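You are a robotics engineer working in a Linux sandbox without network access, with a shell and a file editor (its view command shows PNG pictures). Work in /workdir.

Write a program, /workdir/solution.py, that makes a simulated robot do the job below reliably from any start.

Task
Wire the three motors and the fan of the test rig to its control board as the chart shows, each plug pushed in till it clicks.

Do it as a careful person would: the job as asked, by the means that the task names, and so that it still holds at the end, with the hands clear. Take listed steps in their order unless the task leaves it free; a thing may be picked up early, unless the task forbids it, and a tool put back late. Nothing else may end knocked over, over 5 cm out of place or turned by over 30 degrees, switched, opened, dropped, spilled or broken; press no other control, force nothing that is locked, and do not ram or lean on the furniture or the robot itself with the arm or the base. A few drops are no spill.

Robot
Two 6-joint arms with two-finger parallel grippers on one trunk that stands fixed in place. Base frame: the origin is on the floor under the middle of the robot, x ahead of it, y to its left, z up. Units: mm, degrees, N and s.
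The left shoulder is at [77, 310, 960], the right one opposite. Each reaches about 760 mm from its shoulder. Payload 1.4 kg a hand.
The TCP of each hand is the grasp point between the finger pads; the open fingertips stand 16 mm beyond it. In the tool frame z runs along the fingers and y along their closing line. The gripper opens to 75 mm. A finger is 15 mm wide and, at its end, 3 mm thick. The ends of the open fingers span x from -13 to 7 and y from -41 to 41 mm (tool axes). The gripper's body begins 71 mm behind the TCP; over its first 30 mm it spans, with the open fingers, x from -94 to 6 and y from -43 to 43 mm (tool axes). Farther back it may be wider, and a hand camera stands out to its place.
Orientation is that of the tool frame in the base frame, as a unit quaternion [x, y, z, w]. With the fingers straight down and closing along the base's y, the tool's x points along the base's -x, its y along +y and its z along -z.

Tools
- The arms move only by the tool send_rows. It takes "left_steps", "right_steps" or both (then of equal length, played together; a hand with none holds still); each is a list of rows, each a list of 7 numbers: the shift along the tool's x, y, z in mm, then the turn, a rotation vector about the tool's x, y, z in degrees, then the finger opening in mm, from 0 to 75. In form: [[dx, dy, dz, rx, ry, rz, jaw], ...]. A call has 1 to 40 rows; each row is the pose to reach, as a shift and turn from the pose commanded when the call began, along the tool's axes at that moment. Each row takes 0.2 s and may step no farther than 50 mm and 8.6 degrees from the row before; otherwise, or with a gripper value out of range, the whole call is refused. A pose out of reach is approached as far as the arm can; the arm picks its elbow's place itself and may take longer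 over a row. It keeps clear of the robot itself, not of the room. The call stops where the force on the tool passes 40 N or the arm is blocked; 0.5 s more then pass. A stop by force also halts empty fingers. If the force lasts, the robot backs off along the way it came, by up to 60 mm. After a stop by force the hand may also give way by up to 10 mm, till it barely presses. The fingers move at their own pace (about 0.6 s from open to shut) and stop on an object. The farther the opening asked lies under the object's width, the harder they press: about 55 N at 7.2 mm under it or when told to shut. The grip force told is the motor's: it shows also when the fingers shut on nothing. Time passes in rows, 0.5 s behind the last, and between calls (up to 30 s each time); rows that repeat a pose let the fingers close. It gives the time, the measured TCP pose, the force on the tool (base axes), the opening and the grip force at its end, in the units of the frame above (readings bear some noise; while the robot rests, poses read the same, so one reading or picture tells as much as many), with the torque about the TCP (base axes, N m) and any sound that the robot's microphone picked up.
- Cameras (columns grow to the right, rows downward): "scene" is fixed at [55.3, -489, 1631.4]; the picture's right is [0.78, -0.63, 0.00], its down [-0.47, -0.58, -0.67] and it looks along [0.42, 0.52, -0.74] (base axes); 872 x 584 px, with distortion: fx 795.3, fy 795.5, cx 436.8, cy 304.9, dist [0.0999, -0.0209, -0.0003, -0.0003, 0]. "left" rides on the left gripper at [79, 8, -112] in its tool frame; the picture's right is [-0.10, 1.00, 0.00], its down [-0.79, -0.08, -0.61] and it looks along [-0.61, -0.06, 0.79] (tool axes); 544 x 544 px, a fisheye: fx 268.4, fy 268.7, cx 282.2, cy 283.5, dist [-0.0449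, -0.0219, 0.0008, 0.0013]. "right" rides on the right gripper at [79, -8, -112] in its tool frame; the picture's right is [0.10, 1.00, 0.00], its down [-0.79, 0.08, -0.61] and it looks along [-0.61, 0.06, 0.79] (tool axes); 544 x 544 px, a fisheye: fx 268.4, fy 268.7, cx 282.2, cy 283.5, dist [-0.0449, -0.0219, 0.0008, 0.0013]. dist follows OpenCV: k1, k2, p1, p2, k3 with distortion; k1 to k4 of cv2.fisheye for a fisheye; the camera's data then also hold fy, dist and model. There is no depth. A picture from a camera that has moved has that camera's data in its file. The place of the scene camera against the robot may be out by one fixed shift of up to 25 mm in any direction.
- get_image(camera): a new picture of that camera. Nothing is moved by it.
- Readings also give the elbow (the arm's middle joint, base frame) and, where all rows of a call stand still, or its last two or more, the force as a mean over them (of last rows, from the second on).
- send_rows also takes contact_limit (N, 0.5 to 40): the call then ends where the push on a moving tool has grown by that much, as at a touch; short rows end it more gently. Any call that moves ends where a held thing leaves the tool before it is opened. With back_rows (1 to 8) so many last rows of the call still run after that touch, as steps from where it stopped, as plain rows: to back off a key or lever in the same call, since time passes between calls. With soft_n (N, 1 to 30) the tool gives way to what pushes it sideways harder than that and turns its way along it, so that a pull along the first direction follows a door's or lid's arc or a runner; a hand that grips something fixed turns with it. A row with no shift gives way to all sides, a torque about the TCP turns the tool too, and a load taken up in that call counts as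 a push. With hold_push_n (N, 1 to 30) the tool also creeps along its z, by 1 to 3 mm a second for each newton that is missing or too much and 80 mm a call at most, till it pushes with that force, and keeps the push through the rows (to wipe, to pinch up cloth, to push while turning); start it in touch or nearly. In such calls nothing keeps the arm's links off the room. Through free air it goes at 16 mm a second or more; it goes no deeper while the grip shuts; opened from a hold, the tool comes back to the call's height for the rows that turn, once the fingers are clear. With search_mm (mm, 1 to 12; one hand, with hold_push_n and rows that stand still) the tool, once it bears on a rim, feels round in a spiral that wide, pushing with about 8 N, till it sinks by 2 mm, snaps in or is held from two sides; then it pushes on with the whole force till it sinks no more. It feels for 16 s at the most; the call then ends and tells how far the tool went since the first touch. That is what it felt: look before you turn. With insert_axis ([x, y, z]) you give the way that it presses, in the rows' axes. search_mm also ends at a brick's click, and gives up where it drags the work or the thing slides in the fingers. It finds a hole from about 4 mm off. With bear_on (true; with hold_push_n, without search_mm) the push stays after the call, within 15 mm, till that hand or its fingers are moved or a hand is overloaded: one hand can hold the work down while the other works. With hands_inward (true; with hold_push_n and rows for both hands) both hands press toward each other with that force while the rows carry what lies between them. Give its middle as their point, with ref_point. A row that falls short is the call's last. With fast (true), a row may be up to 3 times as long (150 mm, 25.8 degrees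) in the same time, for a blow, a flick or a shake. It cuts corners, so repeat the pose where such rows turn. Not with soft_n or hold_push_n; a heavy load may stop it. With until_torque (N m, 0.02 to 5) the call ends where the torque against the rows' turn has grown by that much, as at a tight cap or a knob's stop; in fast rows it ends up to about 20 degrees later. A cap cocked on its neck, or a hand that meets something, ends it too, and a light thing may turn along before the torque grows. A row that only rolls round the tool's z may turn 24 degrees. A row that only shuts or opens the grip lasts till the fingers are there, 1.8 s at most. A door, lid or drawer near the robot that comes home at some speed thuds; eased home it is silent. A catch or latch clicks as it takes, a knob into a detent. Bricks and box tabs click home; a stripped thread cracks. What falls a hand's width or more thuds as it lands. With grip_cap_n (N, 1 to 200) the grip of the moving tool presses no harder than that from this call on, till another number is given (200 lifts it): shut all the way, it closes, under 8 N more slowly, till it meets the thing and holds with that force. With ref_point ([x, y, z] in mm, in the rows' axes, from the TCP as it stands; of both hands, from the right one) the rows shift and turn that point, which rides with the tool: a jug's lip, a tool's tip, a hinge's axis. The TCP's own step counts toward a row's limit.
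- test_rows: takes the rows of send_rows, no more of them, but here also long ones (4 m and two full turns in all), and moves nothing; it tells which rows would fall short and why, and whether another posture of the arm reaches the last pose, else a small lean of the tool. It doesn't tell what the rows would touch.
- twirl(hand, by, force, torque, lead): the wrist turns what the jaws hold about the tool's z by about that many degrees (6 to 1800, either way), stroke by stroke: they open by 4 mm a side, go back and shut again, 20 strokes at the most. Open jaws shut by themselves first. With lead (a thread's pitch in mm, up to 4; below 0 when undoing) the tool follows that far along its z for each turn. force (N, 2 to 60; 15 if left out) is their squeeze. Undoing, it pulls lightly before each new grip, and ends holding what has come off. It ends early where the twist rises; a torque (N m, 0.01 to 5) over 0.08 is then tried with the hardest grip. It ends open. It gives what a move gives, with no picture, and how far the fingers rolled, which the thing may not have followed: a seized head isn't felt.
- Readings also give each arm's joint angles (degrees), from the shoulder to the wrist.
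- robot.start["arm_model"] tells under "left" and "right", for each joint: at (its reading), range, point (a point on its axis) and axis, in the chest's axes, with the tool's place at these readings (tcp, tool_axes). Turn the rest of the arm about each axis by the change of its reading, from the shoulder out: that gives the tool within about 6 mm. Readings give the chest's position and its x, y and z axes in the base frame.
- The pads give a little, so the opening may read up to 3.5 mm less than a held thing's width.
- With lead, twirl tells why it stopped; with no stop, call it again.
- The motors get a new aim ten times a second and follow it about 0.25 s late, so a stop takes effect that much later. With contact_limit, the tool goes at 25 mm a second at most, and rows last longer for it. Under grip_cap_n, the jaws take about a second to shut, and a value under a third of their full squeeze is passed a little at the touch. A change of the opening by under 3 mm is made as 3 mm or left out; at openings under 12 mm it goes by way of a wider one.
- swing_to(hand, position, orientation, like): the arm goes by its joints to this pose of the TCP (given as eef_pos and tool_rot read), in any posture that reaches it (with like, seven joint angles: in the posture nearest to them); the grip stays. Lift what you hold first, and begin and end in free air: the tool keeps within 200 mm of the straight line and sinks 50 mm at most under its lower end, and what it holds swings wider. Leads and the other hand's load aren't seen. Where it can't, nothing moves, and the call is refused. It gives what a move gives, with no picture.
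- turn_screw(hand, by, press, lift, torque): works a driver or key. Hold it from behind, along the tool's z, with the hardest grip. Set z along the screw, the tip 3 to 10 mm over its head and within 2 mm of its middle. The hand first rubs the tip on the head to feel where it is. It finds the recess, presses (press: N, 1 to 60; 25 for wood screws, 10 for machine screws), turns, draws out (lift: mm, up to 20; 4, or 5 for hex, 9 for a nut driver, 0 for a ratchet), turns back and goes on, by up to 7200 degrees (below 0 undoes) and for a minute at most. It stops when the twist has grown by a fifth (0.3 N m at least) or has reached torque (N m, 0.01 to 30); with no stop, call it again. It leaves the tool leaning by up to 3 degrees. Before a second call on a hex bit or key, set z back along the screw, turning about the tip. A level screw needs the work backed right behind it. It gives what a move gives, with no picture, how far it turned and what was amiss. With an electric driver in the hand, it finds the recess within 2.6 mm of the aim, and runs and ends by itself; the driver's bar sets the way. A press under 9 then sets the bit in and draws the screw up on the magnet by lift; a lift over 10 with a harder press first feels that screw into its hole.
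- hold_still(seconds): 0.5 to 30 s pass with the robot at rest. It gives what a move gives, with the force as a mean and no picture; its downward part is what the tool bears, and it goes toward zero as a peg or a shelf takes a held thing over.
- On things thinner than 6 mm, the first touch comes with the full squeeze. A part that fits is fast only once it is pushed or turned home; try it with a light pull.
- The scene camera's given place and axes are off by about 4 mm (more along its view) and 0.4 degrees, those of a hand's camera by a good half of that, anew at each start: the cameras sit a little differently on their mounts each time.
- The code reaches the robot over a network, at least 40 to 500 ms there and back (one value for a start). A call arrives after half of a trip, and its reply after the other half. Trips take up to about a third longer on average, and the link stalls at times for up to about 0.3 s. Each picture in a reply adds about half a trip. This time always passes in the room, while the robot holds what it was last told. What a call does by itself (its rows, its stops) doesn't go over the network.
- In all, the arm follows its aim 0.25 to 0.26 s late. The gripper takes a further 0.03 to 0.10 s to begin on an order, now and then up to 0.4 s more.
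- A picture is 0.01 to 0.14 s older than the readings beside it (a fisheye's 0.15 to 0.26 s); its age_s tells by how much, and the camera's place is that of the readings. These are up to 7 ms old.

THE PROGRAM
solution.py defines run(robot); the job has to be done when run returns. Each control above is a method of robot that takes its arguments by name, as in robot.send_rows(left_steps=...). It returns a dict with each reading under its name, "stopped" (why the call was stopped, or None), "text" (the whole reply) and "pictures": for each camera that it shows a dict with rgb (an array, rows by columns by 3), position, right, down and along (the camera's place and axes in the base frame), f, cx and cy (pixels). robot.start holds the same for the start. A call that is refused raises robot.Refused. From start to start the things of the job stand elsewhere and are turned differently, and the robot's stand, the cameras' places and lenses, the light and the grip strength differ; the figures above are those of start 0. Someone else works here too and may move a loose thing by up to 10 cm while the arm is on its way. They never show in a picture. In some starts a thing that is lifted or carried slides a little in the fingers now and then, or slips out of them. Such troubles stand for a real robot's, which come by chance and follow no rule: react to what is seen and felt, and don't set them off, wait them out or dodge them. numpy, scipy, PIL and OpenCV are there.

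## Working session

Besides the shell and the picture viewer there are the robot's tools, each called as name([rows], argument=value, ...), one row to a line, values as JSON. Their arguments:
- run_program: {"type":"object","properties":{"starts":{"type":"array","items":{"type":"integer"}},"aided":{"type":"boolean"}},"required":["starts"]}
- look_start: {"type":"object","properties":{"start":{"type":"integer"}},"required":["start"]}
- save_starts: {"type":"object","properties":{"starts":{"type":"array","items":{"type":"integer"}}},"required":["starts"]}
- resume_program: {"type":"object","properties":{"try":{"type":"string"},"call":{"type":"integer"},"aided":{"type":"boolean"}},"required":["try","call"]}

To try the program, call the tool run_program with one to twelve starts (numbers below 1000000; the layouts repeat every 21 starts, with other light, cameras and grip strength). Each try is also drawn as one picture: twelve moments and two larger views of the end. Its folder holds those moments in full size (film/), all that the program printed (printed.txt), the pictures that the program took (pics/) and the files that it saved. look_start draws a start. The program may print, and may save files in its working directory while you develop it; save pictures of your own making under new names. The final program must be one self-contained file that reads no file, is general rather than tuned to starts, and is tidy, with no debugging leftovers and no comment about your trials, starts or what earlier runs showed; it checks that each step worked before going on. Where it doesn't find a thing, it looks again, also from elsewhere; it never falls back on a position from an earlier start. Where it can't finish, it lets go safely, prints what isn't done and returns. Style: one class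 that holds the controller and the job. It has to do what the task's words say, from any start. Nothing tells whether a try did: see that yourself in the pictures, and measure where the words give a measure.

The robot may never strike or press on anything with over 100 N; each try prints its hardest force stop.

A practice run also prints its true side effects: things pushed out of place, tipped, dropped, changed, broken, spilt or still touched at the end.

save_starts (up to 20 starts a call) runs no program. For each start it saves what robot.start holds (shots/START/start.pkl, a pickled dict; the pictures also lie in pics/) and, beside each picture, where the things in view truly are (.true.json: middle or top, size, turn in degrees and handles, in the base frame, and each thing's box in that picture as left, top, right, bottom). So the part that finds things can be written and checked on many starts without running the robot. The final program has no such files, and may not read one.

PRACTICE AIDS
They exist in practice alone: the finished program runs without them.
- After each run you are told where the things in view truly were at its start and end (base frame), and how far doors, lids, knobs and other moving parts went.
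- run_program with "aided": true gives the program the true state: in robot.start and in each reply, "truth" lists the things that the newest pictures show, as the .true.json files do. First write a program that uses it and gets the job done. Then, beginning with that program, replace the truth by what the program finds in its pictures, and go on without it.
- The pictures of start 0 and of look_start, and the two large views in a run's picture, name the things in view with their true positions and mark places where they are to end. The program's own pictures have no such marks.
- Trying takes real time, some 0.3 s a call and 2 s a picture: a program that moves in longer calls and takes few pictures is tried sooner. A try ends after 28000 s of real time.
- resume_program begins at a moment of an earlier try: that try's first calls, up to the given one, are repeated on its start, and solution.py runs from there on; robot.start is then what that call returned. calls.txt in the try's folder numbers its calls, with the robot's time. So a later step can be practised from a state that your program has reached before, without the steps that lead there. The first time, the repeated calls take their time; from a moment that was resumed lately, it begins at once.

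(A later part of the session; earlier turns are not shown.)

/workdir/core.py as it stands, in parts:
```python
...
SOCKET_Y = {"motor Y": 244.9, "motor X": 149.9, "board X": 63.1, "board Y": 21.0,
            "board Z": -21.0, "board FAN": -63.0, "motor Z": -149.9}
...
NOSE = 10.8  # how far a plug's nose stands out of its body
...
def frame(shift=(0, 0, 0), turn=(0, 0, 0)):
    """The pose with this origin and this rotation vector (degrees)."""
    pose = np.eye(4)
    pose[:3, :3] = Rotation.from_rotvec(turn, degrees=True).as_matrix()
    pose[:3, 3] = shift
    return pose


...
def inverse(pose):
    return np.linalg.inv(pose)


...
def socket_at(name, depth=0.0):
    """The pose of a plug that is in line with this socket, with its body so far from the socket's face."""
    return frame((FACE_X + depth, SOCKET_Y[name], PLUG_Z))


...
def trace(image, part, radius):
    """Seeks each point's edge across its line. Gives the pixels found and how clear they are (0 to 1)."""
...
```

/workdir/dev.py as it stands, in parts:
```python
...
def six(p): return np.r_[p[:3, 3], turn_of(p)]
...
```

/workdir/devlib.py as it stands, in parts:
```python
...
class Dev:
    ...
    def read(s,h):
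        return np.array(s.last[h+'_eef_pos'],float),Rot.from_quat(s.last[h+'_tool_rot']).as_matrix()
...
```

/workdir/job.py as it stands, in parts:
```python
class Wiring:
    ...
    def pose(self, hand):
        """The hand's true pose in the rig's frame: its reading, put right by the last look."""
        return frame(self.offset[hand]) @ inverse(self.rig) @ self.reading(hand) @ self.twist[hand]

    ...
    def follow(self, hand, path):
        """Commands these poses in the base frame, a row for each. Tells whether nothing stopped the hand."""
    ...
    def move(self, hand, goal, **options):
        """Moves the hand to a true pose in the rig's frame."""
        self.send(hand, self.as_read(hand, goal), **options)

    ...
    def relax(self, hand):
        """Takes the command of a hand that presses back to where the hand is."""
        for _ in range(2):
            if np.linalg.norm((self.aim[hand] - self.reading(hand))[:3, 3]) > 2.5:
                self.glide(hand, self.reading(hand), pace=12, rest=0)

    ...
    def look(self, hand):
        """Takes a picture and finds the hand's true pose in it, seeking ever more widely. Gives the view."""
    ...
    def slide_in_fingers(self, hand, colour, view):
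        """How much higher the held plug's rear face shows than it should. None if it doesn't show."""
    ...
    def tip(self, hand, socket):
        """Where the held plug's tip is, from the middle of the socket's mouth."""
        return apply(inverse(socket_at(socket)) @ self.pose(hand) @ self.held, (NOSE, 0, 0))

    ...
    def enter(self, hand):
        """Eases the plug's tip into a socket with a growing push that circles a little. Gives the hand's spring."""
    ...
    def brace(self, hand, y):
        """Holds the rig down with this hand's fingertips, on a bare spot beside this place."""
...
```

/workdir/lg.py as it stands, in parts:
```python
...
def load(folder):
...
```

View /workdir/view/a.png

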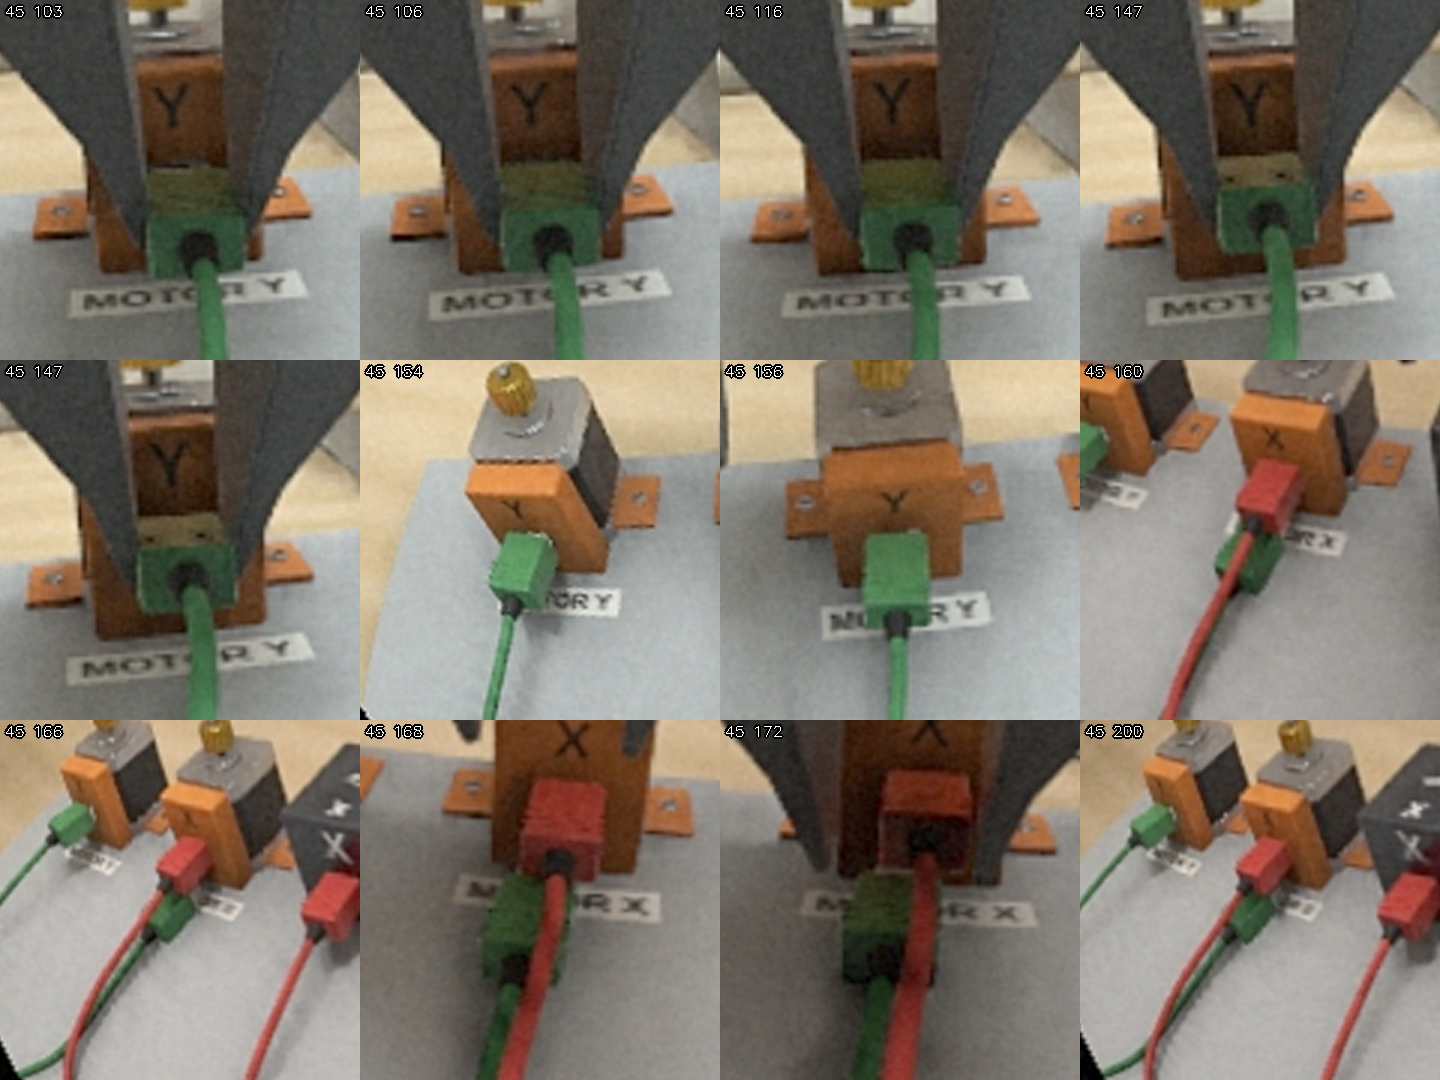

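```bash
cd /workdir; cat res.py e1.py st.py; for d in runs/02[4-9]* runs/03*; do echo -n "$d: "; grep -E "^[0-9]+b?!? " $d/printed.txt | grep -vE "[A-Za-z]{3}" | tail -1; echo; done | grep -v '^$'
```

```text
# ---- experiment ----
def restore(robot, folder, n, start):
    L = _pk.load(open('/workdir/runs/%s/log.pkl' % folder, 'rb'))
    s0 = _pk.load(open('/workdir/shots/%d/start.pkl' % start, 'rb')) if 'start' not in L else L['start']
    rep = [r for k, _, _, r in L['replies'] if k <= n and 'left_eef_pos' in r][-1]
    robot.start = dict(s0); robot.start.update(rep)
    w = Dev(robot)
    for e in L['log']:
        if e['n'] <= n and e['seen'] is not None:
            w.reply = [r for k, _, _, r in L['replies'] if k <= e['n'] and 'left_eef_pos' in r][-1]
            w.mount[e['hand']] = e['mount']; w.aim[e['hand']] = e['aim']
            w.note_sighting(e['hand'], inverse(e['mount'] @ e['seen']))
            w.held = e['held']; w.working = e['hand']; w.last = e
            w.plugged = e['plugged']; w.colour = e['colour']
    w.reply = rep
    for h in HANDS:
        rows = [kw[h + '_steps'] for k, _, kw, r in L['replies'] if k <= n and h + '_steps' in kw]
        w.jaw[h] = rows[-1][-1][6]
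    if w.held is not None: w.grip = grip_for(w.colour); w.taken_from = lying_at(w.colour, 20, w.pose(w.working)[1, 3])
    return w, L
def run(robot):
    robot = Spy(robot)
    w, L = restore(robot, *RESUME)
    try: EXPERIMENT(w, L)
    finally:
        robot.out.close(); _pk.dump(dict(log=w.LOG, replies=robot.replies, start=robot.start), open('log.pkl', 'wb'))
RESUME = ('022_start13', 260, 13)
def EXPERIMENT(w, L):
    H, S = 'right', 'board FAN'
    w.shift(H, - w.tip(H, S), pace=1.5, rest=0)
    c = w.spring(H, apply(w.held, (NOSE, 0, 0)), w.held)
    forces = np.interp(range(1, 19), (0, 6, 12, 18), (0, 4, 6, 10))
    circling = [min(2.5, force / 2) * np.exp(1j * np.pi * k / 3) for k, force in enumerate(forces, 1)]
    w.follow(H, [c((force, side.real, side.imag - force / 8)) for force, side in zip(forces, circling)] + [c((10, 0, -1.25))])
    for f in range(10, 24, 2):
        if f > 10:
            ok = w.follow(H, [c((f, 0, -f / 8 + AMP * k)) for k in (0, .7, 1, .7, 0, -.7, -1, -.7, 0, 0, 0)])
        r = w.reply; v = w.look(H); sl = w.slide_in_fingers(H, 'yellow', v)
        print(f, w.tip(H, S), six(w.pose(H) @ w.held)[3:], sl and round(sl, 1), r.get('right_mean force'), r['right_eef_pos'], w.clicked)
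        if w.clicked or w.reply['stopped']: break
    w.relax(H)
AMP = 0
import sys, re, glob, numpy as np
rows = {}
for f in sorted(sum((glob.glob('/workdir/runs/%s*/trace.txt' % a) for a in sys.argv[1:]), [])):
    name = f.split('/')[-2]
    for l in open(f):
        t = l.replace('[', ' ').replace(']', ' ').replace(',', ' ').split()
        add = lambda k, v: rows.setdefault(k, []).append((v, name, t[0]))
        if t[1] == '!!':
            if 'snap' not in l: print(name, l.strip()[:140])
            continue
        if t[2] == 'calib': add('calib share', float(t[-1])); continue
        add('rig share', float(t[1]))
        if t[2] == 'held': add('held |z|', -abs(float(t[5]))); add('held share', float(t[6]))
        if t[2] == 'blob': add('blob share', float(t[-1])); add('blob area', float(t[4]))
        if t[2] == 'down': add('down share', float(t[4]))
        if t[2] == 'socket':
            if float(t[-1]) > .45: add('socket depth', float(t[-2])); add('socket share', float(t[-1]))
            else: add('empty share', -float(t[-1]))
        if t[2] == 'shut': add('gap', -min(abs(float(t[3]) - 16), abs(float(t[3]) - 12.3))); add('grip', float(t[4]))
        if t[2] == 'tip' and t[-1] == 'True': add('seated tip', float(t[3]))
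        if t[2] == 'tip' and t[-1] == 'False': add('entered tip', float(t[3])); add('entered off', -np.hypot(float(t[4]), float(t[5])))
        if t[2] in ('MISS', 'LOST', 'trouble'): print(name, l.strip()[:140])
for k, v in rows.items():
    v.sort(); print('%-13s n=%d med %.2f worst' % (k, len(v), v[len(v) // 2][0]), ['%.2f %s:%s' % (a, b[4:].replace('start', ''), c) for a, b, c in v[:5]])
runs/024_start13: 
runs/025_start0: 18 14 16 20 16 18 18
runs/025_start13: 22 18 22 20 20 22 20
runs/025_start15: 14 16 16 18 20 20 16
runs/025_start16: 18 16 16 16 22 20 20! 20b
runs/025_start17: 14 20 14 18 18 24 14
runs/025_start18: 22 18 18 20 22 16 20! 22b
runs/025_start19: 22 18 20 18 20 18 18
runs/025_start20: 16 16 16 16 20 22 18
runs/026_start24: 18 18 18 26! 32b! 22 20 20 20! 24b
runs/026_start25: 22 16 22 16 18 20 14
runs/026_start26: 16 18 14! 24b 16b 18b 20b 14b
runs/026_start27: 20 18 14 14 20 20 16
runs/027_start28: 20 18 22 18 20 16 20
runs/027_start29: 18 14 18 16 18 16 18
runs/027_start30: 16 16 18 16 20 18 26! 26! 32b! 18
runs/028_start29: 18 16 16 14 14! 16b 14b 30b! 32b! 32b! 30b! 32b! 30b! 18b
runs/028_start30: 16 18 20 16 22 18
runs/028_start31: 14 18 16 22 20 18
runs/028_start32: 16 18 16 18 16 12
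runs/029_start29: 20 16 16 18 16 18 14
runs/029_start30: 16 18 20 18 16 20 18
runs/029_start31: 14 16 16 18 22 18 20
runs/029_start32: 16 18 16 16 18 16 12
runs/030_start33: 18 18 16! 12b 24b 32b! 22b 20b 10b
runs/030_start34: 22 22 24 20 18 20 20! 20b
runs/030_start35: 18 16 20 16 18 18 18
runs/030_start36: 16 16 16 18 16 16 14
runs/030_start37: 18 18 16! 10b 14b 16b 20b 22b
runs/030_start38: 14 18 18 20 20 20! 16b 22b
runs/031_start39: 20 24 18 14 22 20 16
runs/031_start40: 18 16 20 16 20 18 20
runs/031_start41: 20 20 26! 18b 22 18 18 16
runs/031_start43: 16 20 22 18 14 16 22! 18b
runs/031_start44: 20 22 18 16 16 18 14
runs/031_start45: 16 22 24! 32b! 22b 16b 14b 16b
runs/031_start46: 20 18 18 18 18 18 20! 26b
runs/031_start47: 18 18 16 20 20 18 20! 22b
runs/031_start48: 18 18 12! 14b 16b 16b 12b 22b
runs/031_start49: 16 16 18 18 22 16 22! 22b
```

```bash
cd /workdir; for d in 026_start24 027_start30 028_start29 030_start33 031_start41; do echo "== $d"; python - $d <<'E'
import sys,re
L=open('runs/%s/trace.txt'%sys.argv[1]).read().split('\n')
keep=set()
for i,l in enumerate(L):
    if 'result' in l and 'False' in l and (' 32 ' in l or ' 26 ' in l or ' 30 ' in l):
        j=i-1
        while 'push' in L[j] or 'brace' in L[j]: j-=1
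        keep|=set(range(j-1,i+3))
last=0
for i in sorted(keep)[:75]:
    if i>last+1: print('...')
    print(L[i][:130]); last=i
E
done
```

```text
== 026_start24
...
284 0.95 near 3 [-1.2  0.7  0.4] [ 0.2 -0.7 -0.3] [-0.4, -0.7, -0.3]
287 0.96 tip [ 2.5 -0.1  3.1] [ 0.1 -0.9 -0. ] [-10.2, 0.3, 1.7] False
288 0.96 push 12 1.2 [-10.13, -0.1, -1.55] False
289 0.96 push 14 1.9 [-10.51, 0.65, -3.31] False
290 0.96 push 16 2.5 [-14.75, -0.08, 1.13] False
291 0.96 push 18 3.5 [-15.43, -0.19, 0.97] False
292 0.96 push 20 3.9 [-17.1, 0.29, 3.62] False
293 0.96 push 22 4.7 [-19.17, 0.47, 7.0] False
294 0.96 push 24 5.2 [-22.21, 0.72, 8.1] False
295 0.96 push 26 5.3 [-23.28, 0.83, 13.73] False
295 0.96 result right 26 26 False
298 0.96 tip [ 5.8 -0.2  3.1] [ 0.1 -1.7  0.1] [-1.8, 0.7, -0.6] False
302 0.80 brace [-50 172   0] [-47.8 173.4  21.7  -0.2  -0.2   0.2]
304 0.80 braced [5.2, -0.7, 24.6]
306 0.80 push 12 0.6 [-12.63, -0.37, 2.23] False
307 0.80 push 14 1.3 [-14.54, 0.07, 1.03] False
308 0.80 push 16 1.8 [-16.35, 0.66, 0.55] False
309 0.80 push 18 2.3 [-18.0, 0.43, -0.54] False
310 0.80 push 20 3.1 [-20.69, 1.02, 0.95] False
311 0.80 push 22 3.5 [-22.47, 0.42, 2.58] False
312 0.80 push 24 3.4 [-23.4, 0.92, 6.01] False
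313 0.80 push 26 3.4 [-26.52, 0.91, 9.34] False
314 0.80 push 28 3.4 [-27.84, 0.59, 13.39] False
315 0.80 push 30 3.3 [-29.15, 0.56, 16.21] False
316 0.80 push 32 3.6 [-31.0, 1.12, 19.71] False
316 0.80 result right 32 32 False
327 0.87 tip [-41.7   1.5  -4.5] [-0.1 -1.4  2. ] [-0.5, 0.1, 0.0] False
327 0.87 trouble board Y the plug doesn't click
== 027_start30
...
647 0.89 near 3 [-0.   0.6  0.1] [ 0.2 -0.6 -0.3] [-0.3, 1.6, 0.5]
650 0.89 tip [ 4.4 -1.5  0.8] [ 0.2 -1.6 -0.4] [-9.7, 0.6, 1.5] False
651 0.89 push 12 0.7 [-10.63, -0.08, 0.1] False
652 0.89 push 14 1.6 [-13.93, -0.71, 1.68] False
653 0.89 push 16 2.1 [-13.38, -0.48, -1.41] False
654 0.89 push 18 2.4 [-15.39, -1.07, 0.12] False
655 0.89 push 20 7.1 [-13.74, 0.34, 0.02] False
656 0.89 push 22 7.4 [-13.95, 0.35, -0.19] False
657 0.89 push 24 7.9 [-17.2, 0.6, 4.24] False
658 0.89 push 26 8.3 [-20.17, 0.36, 7.81] False
658 0.89 result right 26 26 False
661 0.88 tip [ 8.  -0.2 -5.3] [ 0.7 -1.8 -0.6] [-0.5, -0.1, 2.6] False
661 0.88 trouble board Y the plug doesn't click
...
684 0.89 held 15.5 0.0 -2.8 0.74
686 0.91 tip [ 0.6  0.2 -0. ] [-0.2 -0.2 -1.1] [-9.7, -0.4, 1.8] False
687 0.91 push 12 0.7 [-12.12, -0.61, 3.16] False
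688 0.91 push 14 1.3 [-12.53, -0.65, 2.05] False
689 0.91 push 16 1.7 [-15.27, -0.64, 2.52] False
690 0.91 push 18 2.6 [-15.93, -0.25, 1.34] False
691 0.91 push 20 2.5 [-18.49, -0.99, 6.32] False
692 0.91 push 22 2.6 [-20.66, -1.59, 8.5] False
693 0.91 push 24 2.8 [-20.57, -1.19, 9.26] False
694 0.91 push 26 3.2 [-21.54, -0.34, 10.06] False
694 0.91 result right 26 26 False
697 0.91 tip [ 1.7  0.  -0.3] [ 0.   0.1 -1.2] [2.7, -0.5, 0.2] False
701 0.83 brace [-54 172   0] [-52.  171.6  22.7   0.1  -0.9   0.5]
703 0.83 braced [5.9, -0.3, 26.4]
705 0.83 push 12 0.5 [-11.45, -0.42, 0.82] False
706 0.83 push 14 1.6 [-13.07, 0.06, 1.8] False
707 0.83 push 16 1.9 [-13.85, 0.56, 1.03] False
708 0.83 push 18 2.7 [-16.69, -0.47, 1.8] False
709 0.83 push 20 3.6 [-17.42, 0.22, 1.39] False
710 0.83 push 22 4.0 [-19.41, 0.6, 1.54] False
711 0.83 push 24 4.0 [-20.69, 0.29, 5.74] False
712 0.83 push 26 3.8 [-23.35, -0.14, 9.47] False
713 0.83 push 28 3.8 [-23.36, 0.02, 10.55] False
714 0.83 push 30 4.4 [-25.4, 0.25, 14.12] False
715 0.83 push 32 4.8 [-27.51, 0.21, 17.97] False
715 0.83 result right 32 32 False
725 0.78 tip [-37.8  -3.4  -7.5] [-0.5  0.7 -2. ] [0.1, -0.4, 0.0] False
725 0.78 trouble board Y the plug doesn't click
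== 028_start29
...
387 0.82 near 3 [-0.5 -0.1 -0.1] [ 0.3 -0.1 -0.3] [0.6, -1.6, -0.8]
390 0.83 tip [ 1.7 -0.2 -0.1] [ 0.5 -0.4 -0.5] [-6.9, -0.7, -2.0] False
391 0.83 push 12 1.4 [-10.22, -1.55, 0.98] False
392 0.83 push 14 6.4 [-10.85, -1.31, -0.58] False
392 0.83 result right 26 14 False
395 0.84 tip [ 3.2 -0.2 -0.1] [ 0.9 -1.2 -1.2] [-0.2, 0.1, 0.4] False
399 0.94 brace [-50   1   0] [-49.5   0.1  19.5   0.4  -0.3  -0.3]
...
538 0.84 tip [ 5.5  0.4 -1.6] [ 0.6 -0.2  0.4] [-11.7, -0.5, 4.1] False
541 0.83 tip [ 5.5  0.3 -1.5] [ 0.4 -0.2  0.4] [-0.1, 0.4, 2.2] False
545 0.96 brace [-50  -1   0] [-48.   -0.8  22.7   0.3  -0.2   0.7]
547 0.96 braced [5.7, 0.4, 26.0]
549 0.96 push 12 0.6 [-10.85, -1.13, 2.89] False
550 0.96 push 14 0.6 [-12.45, -1.47, 1.19] False
551 0.96 push 16 2.3 [-14.31, -1.77, 1.14] False
552 0.96 push 18 3.3 [-15.24, -0.79, 0.5] False
553 0.96 push 20 4.1 [-19.52, -1.78, 2.84] False
554 0.96 push 22 4.3 [-20.37, -1.93, 3.91] False
555 0.96 push 24 4.3 [-22.41, -2.28, 8.77] False
556 0.96 push 26 3.9 [-23.47, -2.8, 12.16] False
557 0.96 push 28 4.1 [-25.73, -3.51, 16.35] False
558 0.96 push 30 4.3 [-27.74, -3.37, 17.8] False
558 0.96 result left 32 30 False
569 0.77 tip [6.6 0.4 0.7] [-0.4 -7.4  1.2] [1.1, -0.9, 0.3] False
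569 0.77 trouble motor X the plug doesn't click
...
593 0.86 tip [ 4.8  0.4 -2.4] [0.5 0.1 0. ] [-10.6, 0.2, 3.9] False
596 0.86 tip [ 4.7  0.5 -2.4] [0.4 0.3 0.2] [-1.5, -0.3, 2.0] False
600 0.95 brace [-50  -1   0] [-44.6  -1.8  20.5   0.2  -0.2  -0.3]
602 0.95 braced [6.6, 2.9, 24.8]
604 0.95 push 12 0.6 [-11.65, -1.77, 1.65] False
605 0.95 push 14 1.0 [-13.89, -1.75, 3.24] False
606 0.95 push 16 1.8 [-14.39, -1.99, 2.07] False
607 0.95 push 18 2.9 [-15.95, -1.58, 1.75] False
608 0.95 push 20 3.9 [-15.95, -2.15, 1.66] False
609 0.95 push 22 4.4 [-19.6, -3.28, 5.66] False
610 0.95 push 24 4.4 [-21.01, -2.98, 7.97] False
611 0.95 push 26 4.6 [-23.62, -4.39, 11.8] False
612 0.95 push 28 4.6 [-24.88, -4.22, 14.85] False
613 0.95 push 30 4.7 [-27.05, -4.27, 19.27] False
614 0.95 push 32 4.7 [-28.31, -3.69, 22.35] False
614 0.95 result left 32 32 False
626 0.81 tip [ 5.7  0.3 -0.4] [-0.4 -5.5  1.3] [0.5, 0.3, 1.2] False
626 0.81 trouble motor X the plug doesn't click
...
669 0.93 push 30 5.4 [-25.79, -6.34, 17.94] False
670 !! send_rows stopped in row 9 (left hand): the force on the tool passed its limit at 42 N (the readings are from after the sto
670 0.93 push 32 0.6 None False
670 0.93 result left 32 32 False
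677 0.79 tip [ 7.   0.5 -0.2] [-0.2 -6.5  1.1] [-2.4, 1.0, 4.7] False
677 0.79 trouble motor X the plug doesn't click
...
700 0.85 tip [ 5.2  0.5 -2.3] [0.2 0.  0. ] [-10.6, -0.4, 2.8] False
702 0.84 tip [ 5.1  0.6 -2.3] [0.3 0.3 0.4] [-2.2, -0.6, 1.2] False
706 0.93 brace [-50  -1   0] [-45.5  -2.   21.9   0.2  -0.3  -0.2]
708 0.93 braced [2.9, 1.5, 21.0]
710 0.93 push 12 0.4 [-12.2, -2.46, 2.28] False
711 0.93 push 14 1.1 [-13.45, -3.01, 4.91] False
712 0.93 push 16 1.9 [-14.69, -2.66, 3.01] False
713 0.93 push 18 2.5 [-17.51, -4.27, 5.21] False
714 0.93 push 20 3.1 [-18.23, -4.79, 4.89] False
715 0.93 push 22 3.7 [-19.38, -4.82, 3.93] False
716 0.93 push 24 3.7 [-21.67, -5.14, 10.56] False
717 0.93 push 26 3.6 [-23.76, -5.22, 13.73] False
718 0.93 push 28 3.5 [-26.09, -6.49, 18.98] False
719 0.93 push 30 3.6 [-28.06, -6.16, 21.22] False
719 0.93 result left 32 30 False
729 0.84 tip [ 5.1  0.5 -1.2] [-0.5 -4.3  1.5] [1.9, 0.2, 1.0] False
729 0.84 trouble motor X the plug doesn't click
...
753 0.80 tip [4.1 0.6 0.1] [ 0.3 -0.5 -0.1] [-11.0, -1.8, 3.9] False
755 0.80 tip [4.2 0.5 0.1] [ 0.1 -0.4  0.3] [-2.6, -0.6, 4.8] False
759 0.91 brace [-50  -1   0] [-46.4  -3.3  20.3   0.2  -0.3  -0.2]
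761 0.91 braced [3.1, 2.3, 17.6]
763 0.91 push 12 0.4 [-11.0, -2.78, 2.12] False
764 0.91 push 14 1.0 [-13.5, -3.97, 3.69] False
765 0.91 push 16 1.7 [-13.26, -3.1, 0.74] False
766 0.91 push 18 2.9 [-14.91, -3.88, 2.2] False
767 0.91 push 20 4.0 [-17.1, -4.73, 2.1] False
768 0.91 push 22 4.4 [-17.93, -4.98, 4.87] False
== 030_start33
...
163 0.89 near 3 [-0.   0.4 -0.8] [-0.3 -0.1  0.2] [-0.7, 0.1, 0.8]
166 0.91 tip [ 2.  -0.1  0.3] [-0.  -0.2  0.4] [-10.5, 1.5, -0.8] False
167 0.91 push 12 1.4 [-10.92, -0.01, 0.21] False
168 0.91 push 14 2.0 [-12.65, 0.05, 3.59] False
169 0.91 push 16 7.8 [-8.93, -0.55, 0.78] False
169 0.91 result left 26 16 False
172 0.90 tip [5.2 0.1 0.3] [-0.3 -0.7  1.3] [-0.6, 0.0, -0.5] False
176 0.93 brace [-50  94   0] [-48.5  93.1  20.    0.3   0.    0.3]
...
312 0.86 tip [ 0.4 -0.1 -0.7] [ 0.6 -1.   0.1] [-7.9, 1.0, -2.0] False
315 0.85 tip [ 0.4 -0.1 -0.8] [ 1.2 -0.5  0.5] [-1.0, 0.5, -0.4] False
319 0.95 brace [-17 130   0] [-18.9 128.2  21.6   0.3   0.2  -0.7]
321 0.95 braced [7.2, -1.3, 23.6]
323 0.95 push 12 0.9 [-10.3, -0.04, 0.05] False
324 0.95 push 14 1.8 [-12.68, 0.09, -1.02] False
325 0.95 push 16 2.5 [-12.98, 0.45, -0.56] False
326 0.95 push 18 3.7 [-14.82, -0.11, -0.97] False
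327 0.95 push 20 4.8 [-16.25, 0.88, -0.21] False
328 0.95 push 22 5.0 [-18.83, -0.01, 1.78] False
329 0.95 push 24 4.9 [-20.3, 0.26, 5.01] False
330 0.95 push 26 4.5 [-22.37, 0.27, 6.24] False
331 0.95 push 28 4.4 [-24.16, 0.82, 9.72] False
332 0.95 push 30 4.7 [-25.02, 0.28, 13.67] False
333 0.95 push 32 5.2 [-28.26, 1.44, 16.83] False
333 0.95 result right 32 32 False
344 0.40 LOST rig
344 0.40 trouble board Z the rig isn't in sight
== 031_start41
...
107 0.90 near 3 [-0.2 -0.8  0.7] [ 0.6 -0.6  0.6] [-0.1, 0.5, -0.4]
110 0.89 tip [1.6 0.3 0.2] [ 0.9 -0.9  0.3] [-9.1, 0.6, 0.1] False
111 0.89 push 12 1.1 [-10.92, -0.61, 1.02] False
112 0.89 push 14 1.4 [-12.78, -0.07, 1.98] False
113 0.89 push 16 2.5 [-14.75, 0.13, 8.17] False
114 0.89 push 18 2.7 [-17.62, 0.03, 11.64] False
115 0.89 push 20 2.9 [-19.22, -0.21, 13.6] False
116 0.89 push 22 3.0 [-20.0, -0.37, 16.03] False
117 0.89 push 24 3.4 [-22.98, -0.44, 19.21] False
118 0.89 push 26 3.6 [-25.2, 0.45, 22.39] False
118 0.89 result left 26 26 False
121 0.88 tip [3.6 0.4 0. ] [-0.1 -1.4  0.3] [-0.7, 0.7, 0.2] False
125 0.91 brace [-50  94   0] [-48.7  93.7  19.2   0.4  -0.1   0.2]
```

```bash
cd /workdir; cp core.py core_v2.py; cp job.py job_v2.py
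sed -i 's/grip_for(w.colour);/grip_for(w.colour, 0);/; s/    w.reply = rep$/    w.reply = rep; w.calibrated = set(HANDS)/' res.py
cat > e1.py <<'E'
RESUME = ('031_start45', 116, 45)
def state(w, H, S, tag):
    r = w.reply; v = w.look(H); sl = w.slide_in_fingers(H, w.colour, v)
    print(tag, 'tip', w.tip(H, S), 'ang', six(w.pose(H) @ w.held)[3:], 'slide', sl and round(sl, 1), 'F', r.get(H + '_mean force') or r[H + '_contact_force'], r[H + '_ft_torque'], r[H + '_eef_pos'], w.clicked)
def EXPERIMENT(w, L):
    H, S = 'left', 'motor Y'; w.target = S
    state(w, H, S, 'start')
    w.brace('right', SOCKET_Y[S])
    state(w, H, S, 'braced')
    for k in range(3):
        goal = frame(w.tip(H, S)) @ socket_at(S, -NOSE) @ inverse(w.held)
        w.move(H, goal, pace=1, rest=2)
        state(w, H, S, 'squared')
    c = w.enter(H)
    state(w, H, S, 'entered')
    for f in range(12, 28, 2):
        w.follow(H, [c((f, 0, -max(f / 8, (f - 20) * 1.9) + 4 * k)) for k in (0, .7, 1, .7, 0, -.7, -1, -.7, 0, 0, 0)])
        state(w, H, S, f)
        if w.clicked or w.reply['stopped']: break
    w.relax(H); w.relax('right')
E
cat core.py job.py dev.py res.py e1.py > solution.py; grep -n "" runs/031_start45/calls.txt | sed -n '1,3p;114,119p'
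```

```text
1:1 2.6 s send_rows
2:2 4.1 s send_rows
3:3 4.3 s get_image
114:114 166.6 s send_rows
115:115 167.5 s send_rows
116:116 167.7 s get_image
117:117 170.6 s send_rows
118:118 170.7 s get_image
119:119 172.6 s send_rows
```

resume_program(try="031_start45", call=116)

```text
start 45: the program ran to its end; ended at 213 s after 30 calls; force stops 0; side effects: green motor lead a is still touched; picture: runs/032_start45/film.png
truly, at the start (base frame, mm): green lead middle [301.0, 95.0, 757.0]; green plug middle [398.0, 145.0, 760.0], turned -90.0 degrees; green plug middle [398.0, 45.0, 760.0], turned -90.0 degrees; red lead middle [301.0, -60.0, 757.0]; red plug middle [397.0, -10.0, 760.0], turned -90.0 degrees; red plug middle [397.0, -110.0, 760.0], turned -90.0 degrees; blue lead middle [301.0, -215.0, 757.0]; blue plug middle [397.0, -165.0, 760.0], turned -90.0 degrees; blue plug middle [397.0, -265.0, 760.0], turned -90.0 degrees; fan lead middle [339.0, -400.0, 756.0]; yellow plug middle [398.0, -340.0, 761.0], turned -90.0 degrees; test rig middle [384.0, -140.0, 782.0], turned -90.0 degrees; wiring chart middle [650.0, -176.0, 873.0], turned -89.0 degrees
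truly, at the end (base frame, mm): green lead middle [350.0, 82.0, 761.0]; green plug middle [469.0, 104.0, 776.0], turned -92.0 degrees; green plug middle [420.0, 33.0, 760.0], turned -87.0 degrees; red lead middle [369.0, -31.0, 764.0]; red plug middle [467.0, 9.0, 776.0], turned -92.0 degrees; red plug middle [465.0, -78.0, 776.0], turned -91.0 degrees; blue lead middle [306.0, -213.0, 757.0]; blue plug middle [403.0, -165.0, 760.0], turned -91.0 degrees; blue plug middle [401.0, -264.0, 760.0], turned -91.0 degrees; fan lead middle [341.0, -398.0, 756.0]; yellow plug middle [400.0, -339.0, 761.0], turned -91.0 degrees; test rig middle [391.0, -139.0, 782.0], turned -91.0 degrees; wiring chart middle [650.0, -176.0, 873.0], turned -89.0 degrees; washing basket middle [884.0, 195.0, 785.0], turned -90.0 degrees; teal t-shirt middle [893.0, 205.0, 779.0], its own corners (two of the hem, then the upper outer ends) [[812.0, 210.0, 746.0], [888.0, 227.0, 745.0], [909.0, 106.0, 745.0], [832.0, 278.0, 747.0]], the middle of its top edge [985.0, 152.0, 746.0], 17% lying open
start tip [ 3.5  0.2 -0.1] ang [-0.5 -3.1  1.8] slide -0.4 F [-1.0, -0.4, 0.9] [0.07, -0.01, -0.02] [454.1, 104.0, 787.4] False
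braced tip [ 3.4  0.2 -0.1] ang [-0.5 -3.   1.8] slide -0.5 F [1.6, 0.1, -4.0] [0.05, 0.17, -0.02] [454.4, 104.0, 787.1] False
squared tip [ 3.3  0.2 -0.3] ang [-0.1 -0.3  0.5] slide -0.3 F [0.31, -0.23, -1.49] [-0.03, -0.01, 0.0] [454.7, 104.6, 788.6] False
squared tip [ 3.3  0.2 -0.3] ang [-0.1 -0.1  0.1] slide -0.2 F [0.04, -0.06, -0.74] [-0.02, -0.02, 0.0] [454.9, 105.0, 788.7] False
squared tip [ 3.3  0.3 -0.3] ang [ 0.1  0.1 -0.2] slide -0.1 F [-0.28, 0.11, -1.08] [-0.02, 0.01, -0.01] [454.9, 105.0, 788.8] False
entered tip [ 3.4  0.3 -0.3] ang [ 0.5  0.2 -0.8] slide -0.2 F [-11.8, 2.6, 2.8] [-0.01, 0.03, 0.01] [458.0, 106.2, 790.0] False
12 tip [ 3.4  0.2 -0.3] ang [ 0.3  0.1 -0.6] slide -0.3 F [-10.5, 0.38, 0.26] [0.02, 0.12, -0.03] [458.5, 106.1, 790.2] False
14 tip [ 3.5  0.2 -0.3] ang [ 0.4  0.2 -0.5] slide -0.2 F [-14.45, 1.51, 1.49] [0.01, 0.11, -0.01] [458.9, 106.3, 790.4] False
16 tip [ 3.6  0.2 -0.3] ang [ 0.4  0.1 -0.7] slide -0.1 F [-15.0, 0.9, 2.72] [0.01, 0.15, -0.04] [459.5, 106.7, 790.4] False
18 tip [ 3.6  0.2 -0.3] ang [ 0.4 -0.1 -0.5] slide -0.2 F [-15.94, 1.41, 2.16] [0.01, 0.19, 0.0] [459.9, 106.6, 790.5] False
20 tip [ 7.3  0.1 -0.2] ang [-0.4 -0.6 -0.2] slide -0.4 F [-13.89, 1.29, -3.14] [0.02, 0.34, 0.04] [464.0, 106.4, 790.6] True
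```

```bash
cd /workdir; cat > e1.py <<'E'
def state(w, H, S, tag):
    r = w.reply; v = w.look(H); sl = w.slide_in_fingers(H, w.colour, v)
    print(tag, 'tip', w.tip(H, S), 'ang', six(w.pose(H) @ w.held)[3:], 'slide', sl and round(sl, 1), 'F', r.get(H + '_mean force') or r[H + '_contact_force'], r[H + '_ft_torque'], r[H + '_eef_pos'], w.clicked)
def about_tip(w, turn):
    tip = w.held @ frame((NOSE, 0, 0))
    return tip @ frame(turn=turn) @ inverse(tip)
def EXPERIMENT(w, L):
    H, S = CASE; w.target = S; O = 'left' if H == 'right' else 'right'
    state(w, H, S, 'start')
    w.brace(O, SOCKET_Y[S])
    for k in range(SQUARE):
        goal = frame(w.tip(H, S)) @ socket_at(S, -NOSE) @ inverse(w.held)
        w.move(H, goal, pace=1, rest=2)
        state(w, H, S, 'squared')
    c = w.enter(H)
    state(w, H, S, 'entered')
    for f in range(12, 30, 2):
        w.follow(H, [c((f, 0, -max(f / 8, (f - 20) * 1.9))) @ about_tip(w, (0, AMP * k, 0)) for k in (.5, .87, 1, .87, .5, 0, -.5, -.87, -1, -.87, -.5, 0, 0, 0)])
        state(w, H, S, f)
        if w.clicked or w.reply['stopped']: break
    w.relax(H); w.relax(O)
E
cat > mk.sh <<'E'
#!/bin/bash
cat core.py job.py dev.py res.py ${2:-e1.py} > solution.py; echo "$1" >> solution.py
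E
chmod +x mk.sh; ./mk.sh "RESUME = ('031_start45', 116, 45); CASE = ('left', 'motor Y'); SQUARE = 0; AMP = 3"; sed -n '/^53[0-9]/p' runs/028_start29/trace.txt; sed -n '/^2[789][0-9] /p' runs/026_start24/trace.txt | head -20;  sed -n '/^\(29\|30\|31\)[0-9] /p' runs/030_start33/trace.txt | head -30
```

```text
536 0.84 shut 16.2 58.1 [0.3 0.  1.  0.  0.  0. ]
536 0.84 held 16.2 -0.0 -1.6 0.75
538 0.84 tip [ 5.5  0.4 -1.6] [ 0.6 -0.2  0.4] [-11.7, -0.5, 4.1] False
270 0.93 held 16.2 -0.0 0.4 0.82
270 0.93 near 8 [0.3 1.1 0.3] [ 0.1 -0.9 -0.2] [0.2, -0.1, 0.1]
272 0.95 held 16.2 0.1 -0.0 0.71
272 0.95 near 3 [-0.3 -0.2 -0.3] [ 0.1 -0.9 -0.2] [-0.9, -0.8, -0.7]
275 0.96 tip [ 0.  -1.5 -0.1] [-0.3 -0.4  0. ] [-11.0, 0.2, 3.3] False
275 0.96 MISS [ 0.  -1.5 -0.1]
278 0.90 held 16.2 0.0 0.1 0.75
278 0.90 near 26 [ 6.9 -4.  -1.1] [-0.3 -0.2 -0.8] [0.3, 0.7, -0.1]
280 0.92 held 16.2 0.0 0.2 0.75
280 0.92 near 16 [-2.5  0.6 -0.6] [-0.  -0.2 -0.4] [0.9, 0.6, -0.8]
282 0.95 held 16.2 -0.0 0.3 0.71
282 0.95 near 8 [-0.8  2.2  4.3] [ 0.3 -0.8 -0.3] [-0.5, -0.3, 0.7]
284 0.95 held 16.2 0.1 0.3 0.79
284 0.95 near 3 [-1.2  0.7  0.4] [ 0.2 -0.7 -0.3] [-0.4, -0.7, -0.3]
287 0.96 tip [ 2.5 -0.1  3.1] [ 0.1 -0.9 -0. ] [-10.2, 0.3, 1.7] False
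288 0.96 push 12 1.2 [-10.13, -0.1, -1.55] False
289 0.96 push 14 1.9 [-10.51, 0.65, -3.31] False
290 0.96 push 16 2.5 [-14.75, -0.08, 1.13] False
291 0.96 push 18 3.5 [-15.43, -0.19, 0.97] False
292 0.96 push 20 3.9 [-17.1, 0.29, 3.62] False
290 0.88 down 60 0.95 plug [ 38.3 -15.6  -1.7] err [ 0.7 -4.2  2.1 -0.4  0.1  2.1]
292 0.83 down 28 0.93 plug [ 37.7 -15.8  -1.4] err [ 1.4 -1.6  0.1 -0.3 -0.3  0. ]
294 0.80 down 12 0.98 plug [ 36.9 -15.4  -0.2] err [ 1.   0.  -1.  -0.2 -0.3 -1.6]
296 0.74 down 0 1.0 plug [ 36.5 -15.6  -0.9] err [-1.2  2.1  0.9  0.2 -0.1  0.6]
298 0.76 shut 16.1 56.0 [ 0.6  0.  -1.8  0.   0.   0. ]
298 0.76 held 16.1 -0.1 1.2 0.79
301 0.84 held 16.1 0.1 -0.4 0.72
303 0.80 held 16.1 0.0 0.1 0.89
303 0.80 near 26 [-1.1  2.   3.2] [-0.1 -0.4  0.1] [-0.2, 0.2, -0.2]
305 0.83 held 16.1 -0.2 0.0 0.71
305 0.83 near 16 [ 1.3  1.  -1.9] [ 0.1 -0.4 -0.1] [1.2, -0.1, 0.0]
307 0.85 held 16.1 0.3 -0.0 0.72
307 0.85 near 8 [0.5 0.5 0.4] [ 0.3 -0.7 -0. ] [-0.3, -0.7, 0.6]
309 0.85 held 16.1 0.2 -0.0 0.72
309 0.85 near 3 [-0.3  1.5 -0.3] [ 0.3 -0.7  0. ] [-0.3, -0.9, 0.5]
312 0.86 tip [ 0.4 -0.1 -0.7] [ 0.6 -1.   0.1] [-7.9, 1.0, -2.0] False
315 0.85 tip [ 0.4 -0.1 -0.8] [ 1.2 -0.5  0.5] [-1.0, 0.5, -0.4] False
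319 0.95 brace [-17 130   0] [-18.9 128.2  21.6   0.3   0.2  -0.7]
```

resume_program(try="031_start45", call=116)

```text
start 45: the program ran to its end; ended at 207 s after 21 calls; force stops 0; side effects: green motor lead a is still touched; picture: runs/033_start45/film.png
truly, at the start (base frame, mm): green lead middle [301.0, 95.0, 757.0]; green plug middle [398.0, 145.0, 760.0], turned -90.0 degrees; green plug middle [398.0, 45.0, 760.0], turned -90.0 degrees; red lead middle [301.0, -60.0, 757.0]; red plug middle [397.0, -10.0, 760.0], turned -90.0 degrees; red plug middle [397.0, -110.0, 760.0], turned -90.0 degrees; blue lead middle [301.0, -215.0, 757.0]; blue plug middle [397.0, -165.0, 760.0], turned -90.0 degrees; blue plug middle [397.0, -265.0, 760.0], turned -90.0 degrees; fan lead middle [339.0, -400.0, 756.0]; yellow plug middle [398.0, -340.0, 761.0], turned -90.0 degrees; test rig middle [384.0, -140.0, 782.0], turned -90.0 degrees; wiring chart middle [650.0, -176.0, 873.0], turned -89.0 degrees
truly, at the end (base frame, mm): green lead middle [349.0, 81.0, 760.0]; green plug middle [468.0, 104.0, 775.0], turned -90.0 degrees; green plug middle [420.0, 33.0, 760.0], turned -87.0 degrees; red lead middle [369.0, -31.0, 764.0]; red plug middle [467.0, 9.0, 776.0], turned -92.0 degrees; red plug middle [465.0, -78.0, 776.0], turned -91.0 degrees; blue lead middle [306.0, -213.0, 757.0]; blue plug middle [403.0, -165.0, 760.0], turned -91.0 degrees; blue plug middle [401.0, -264.0, 760.0], turned -91.0 degrees; fan lead middle [341.0, -398.0, 756.0]; yellow plug middle [400.0, -339.0, 761.0], turned -91.0 degrees; test rig middle [391.0, -139.0, 782.0], turned -91.0 degrees; wiring chart middle [650.0, -176.0, 873.0], turned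 -89.0 degrees; washing basket middle [884.0, 195.0, 785.0], turned -90.0 degrees; teal t-shirt middle [893.0, 205.0, 779.0], its own corners (two of the hem, then the upper outer ends) [[812.0, 210.0, 746.0], [888.0, 227.0, 745.0], [909.0, 106.0, 745.0], [832.0, 278.0, 747.0]], the middle of its top edge [985.0, 152.0, 746.0], 17% lying open
start tip [ 3.4  0.2 -0.1] ang [-0.5 -3.1  1.8] slide -0.3 F [-1.0, -0.4, 0.9] [0.07, -0.01, -0.02] [454.1, 104.0, 787.4] False
entered tip [ 3.4  0.2 -0.1] ang [-0.4 -3.3  1.7] slide -0.5 F [-9.5, 0.4, 4.2] [0.06, 0.06, 0.04] [457.0, 105.2, 788.3] False
12 tip [ 3.6  0.3 -0.1] ang [-0.3 -3.7  1.8] slide -0.4 F [-8.81, 0.28, -3.31] [0.05, 0.24, 0.0] [457.4, 105.3, 788.3] False
14 tip [ 4.1  0.5 -0.1] ang [-0.  -3.7  1.7] slide -0.3 F [-12.43, 0.85, -0.77] [0.07, 0.22, 0.02] [458.6, 105.5, 788.7] False
16 tip [4.6 0.5 0. ] ang [-0.5 -3.5  1.7] slide -0.3 F [-11.36, 0.59, -5.28] [0.03, 0.33, -0.01] [459.2, 105.9, 789.0] False
18 tip [6.3 0.5 0.5] ang [-0.1 -4.3  1.6] slide -0.2 F [-16.2, 0.93, -0.69] [0.0, 0.27, -0.03] [461.8, 106.0, 789.3] True
```

```bash
cd /workdir; ./mk.sh "RESUME = ('028_start29', 541, 29); CASE = ('left', 'motor X'); SQUARE = 1; AMP = 3"; grep -n "" runs/028_start29/calls.txt | sed -n '539,542p'; python - <<'E'
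import pickle
for f,n in (('028_start29',541),('026_start24',298),('027_start30',697),('030_start33',315)):
    L=pickle.load(open('runs/%s/log.pkl'%f,'rb')); print(f,'start' in L,[(k,a) for k,a,_,_ in L['replies'] if k==n], len(open('runs/%s/calls.txt'%f).read().split('\n')), L['replies'][-1][0])
E
```

```text
539:539 744.8 s send_rows
540:540 745.7 s send_rows
541:541 745.8 s get_image
542:542 748.9 s send_rows
028_start29 True [(541, 'get_image')] 1117 1116
026_start24 True [(298, 'get_image')] 593 592
027_start30 True [(697, 'get_image')] 789 788
030_start33 True [(315, 'get_image')] 557 556
```

resume_program(try="028_start29", call=541)

```text
start 29: the program ran to its end; ended at 803 s after 33 calls; force stops 0; side effects: test rig is still touched; red motor lead a is still touched; picture: runs/034_start29/film.png
truly, at the start (base frame, mm): green lead middle [379.0, 286.0, 757.0]; green plug middle [476.0, 337.0, 760.0], turned -90.0 degrees; green plug middle [476.0, 237.0, 760.0], turned -90.0 degrees; red lead middle [380.0, 131.0, 757.0]; red plug middle [477.0, 182.0, 760.0], turned -90.0 degrees; red plug middle [477.0, 82.0, 760.0], turned -90.0 degrees; blue lead middle [382.0, -24.0, 757.0]; blue plug middle [478.0, 27.0, 760.0], turned -90.0 degrees; blue plug middle [479.0, -73.0, 760.0], turned -90.0 degrees; fan lead middle [422.0, -208.0, 756.0]; yellow plug middle [479.0, -149.0, 761.0], turned -90.0 degrees
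truly, at the end (base frame, mm): green lead middle [362.0, 230.0, 760.0]; green plug middle [451.0, 278.0, 776.0], turned -82.0 degrees; green plug middle [455.0, 190.0, 760.0], turned -125.0 degrees; red lead middle [382.0, 144.0, 770.0]; red plug middle [466.0, 184.0, 775.0], turned -81.0 degrees; red plug middle [481.0, 99.0, 776.0], turned -82.0 degrees; blue lead middle [411.0, -61.0, 764.0]; blue plug middle [495.0, 15.0, 776.0], turned -79.0 degrees; blue plug middle [515.0, -111.0, 776.0], turned -82.0 degrees; fan lead middle [434.0, -147.0, 760.0]; yellow plug middle [502.0, -26.0, 776.0], turned -80.0 degrees; test rig middle [419.0, 25.0, 782.0], turned -81.0 degrees; wiring chart middle [751.0, 32.0, 873.0], turned -89.0 degrees
start tip [ 5.5  0.3 -1.5] ang [ 0.4 -0.2  0.4] slide -0.1 F [-0.1, 0.4, 2.2] [0.0, -0.01, -0.01] [452.3, 185.7, 779.9] False
squared tip [ 5.6  0.3 -1.6] ang [ 0.3 -0.2  0.1] slide 0.1 F [0.43, -0.57, 0.92] [0.05, -0.02, 0.0] [452.7, 186.1, 780.3] False
entered tip [ 5.7  0.3 -1.6] ang [ 0.3 -0.3 -0.2] slide 0.1 F [-9.8, -0.1, 3.1] [0.03, 0.04, 0.02] [455.5, 186.3, 780.9] False
12 tip [ 6.8  0.2 -1.5] ang [ 0.3 -0.8 -0.2] slide 0.0 F [-11.01, -0.71, 0.36] [-0.03, 0.08, -0.01] [456.9, 186.4, 780.9] False
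14 tip [ 7.4  0.2 -1.4] ang [-0.2 -1.2 -0.1] slide 0.0 F [-10.71, -1.64, -3.44] [0.05, 0.26, -0.03] [457.9, 186.5, 780.8] False
16 tip [ 7.5  0.2 -1.4] ang [-0.1 -0.8 -0. ] slide -0.1 F [-14.6, -0.91, -0.87] [-0.04, 0.09, 0.07] [458.5, 186.2, 781.2] False
18 tip [ 7.5  0.1 -1.4] ang [-0.2 -0.9  0. ] slide -0.0 F [-14.59, -1.53, -2.47] [-0.07, 0.27, 0.01] [458.8, 186.1, 781.4] False
20 tip [ 7.5  0.1 -1.4] ang [-0.2 -1.  -0. ] slide -0.0 F [-14.83, -2.23, -3.69] [-0.04, 0.33, 0.04] [459.4, 186.4, 781.6] False
22 tip [ 7.5  0.2 -1.4] ang [-0.3 -1.1 -0. ] slide -0.0 F [-20.86, -1.31, 3.04] [-0.02, 0.13, 0.14] [460.0, 186.2, 781.4] False
24 tip [ 7.5  0.1 -1.3] ang [-0.2 -1.  -0. ] slide 0.0 F [-19.38, -2.42, 1.7] [-0.07, 0.26, 0.04] [459.8, 186.4, 781.2] False
26 tip [ 7.6  0.1 -1.4] ang [-0.3 -1.  -0.1] slide 0.0 F [-21.09, -2.37, 7.11] [0.01, 0.19, 0.11] [459.8, 186.7, 780.9] False
28 tip [ 7.6  0.1 -1.3] ang [-0.2 -1.4 -0.1] slide -0.0 F [-23.47, -2.81, 11.89] [0.01, 0.09, 0.14] [459.7, 187.0, 780.6] False
```

```bash
cd /workdir; ./mk.sh "RESUME = ('030_start33', 315, 33); CASE = ('right', 'board Z'); SQUARE = 1; AMP = 3"; python st.py 025 026 027 029 030 031 | tail -16
```

```text
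031_start48 359 0.81 trouble motor Y the plug is no longer where it was
calib share   n=70 med 0.95 worst ['0.81 17:4', '0.83 38:4', '0.84 45:4', '0.86 24:4', '0.87 15:4']
rig share     n=8524 med 0.88 worst ['0.32 45:538', '0.32 45:538', '0.40 33:344', '0.40 33:344', '0.62 30:517']
empty share   n=467 med -0.00 worst ['-0.40 16:196', '-0.38 34:318', '-0.36 19:209', '-0.36 33:424', '-0.36 36:324']
blob share    n=653 med 0.87 worst ['0.28 45:278', '0.32 45:248', '0.34 36:199', '0.36 45:286', '0.38 29:29']
blob area     n=653 med 468.00 worst ['160.00 45:286', '218.00 45:278', '224.00 45:266', '226.00 48:353', '232.00 45:506']
down share    n=1590 med 0.95 worst ['0.05 36:205', '0.09 36:197', '0.18 32:334', '0.19 30:193', '0.24 29:57']
gap           n=353 med -0.10 worst ['-0.70 16:244', '-0.70 27:353', '-0.70 37:418', '-0.70 37:437', '-0.70 40:241']
grip          n=353 med 55.30 worst ['49.40 20:91', '49.40 41:56', '49.50 48:129', '49.50 48:298', '49.70 20:130']
held |z|      n=1590 med -0.10 worst ['-6.90 32:349', '-5.40 29:49', '-3.70 30:493', '-3.50 30:176', '-3.40 24:243']
held share    n=1590 med 0.86 worst ['0.41 30:517', '0.41 30:520', '0.44 31:180', '0.45 29:378', '0.47 24:243']
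entered tip   n=304 med 2.60 worst ['-41.70 24:327', '-37.80 30:725', '-2.80 24:184', '-0.10 46:30', '0.00 24:275']
entered off   n=304 med -0.42 worst ['-8.23 30:725', '-8.11 30:543', '-5.30 30:661', '-5.20 30:582', '-5.19 30:569']
seated tip    n=230 med 8.00 worst ['5.60 28:288', '5.70 37:402', '5.90 19:242', '6.00 49:226', '6.10 38:174']
socket depth  n=528 med -2.60 worst ['-12.70 30:780', '-12.50 30:778', '-10.20 30:670', '-9.90 30:674', '-9.80 48:113']
socket share  n=528 med 0.94 worst ['0.52 48:115', '0.53 33:549', '0.59 45:154', '0.61 45:455', '0.62 44:283']
```

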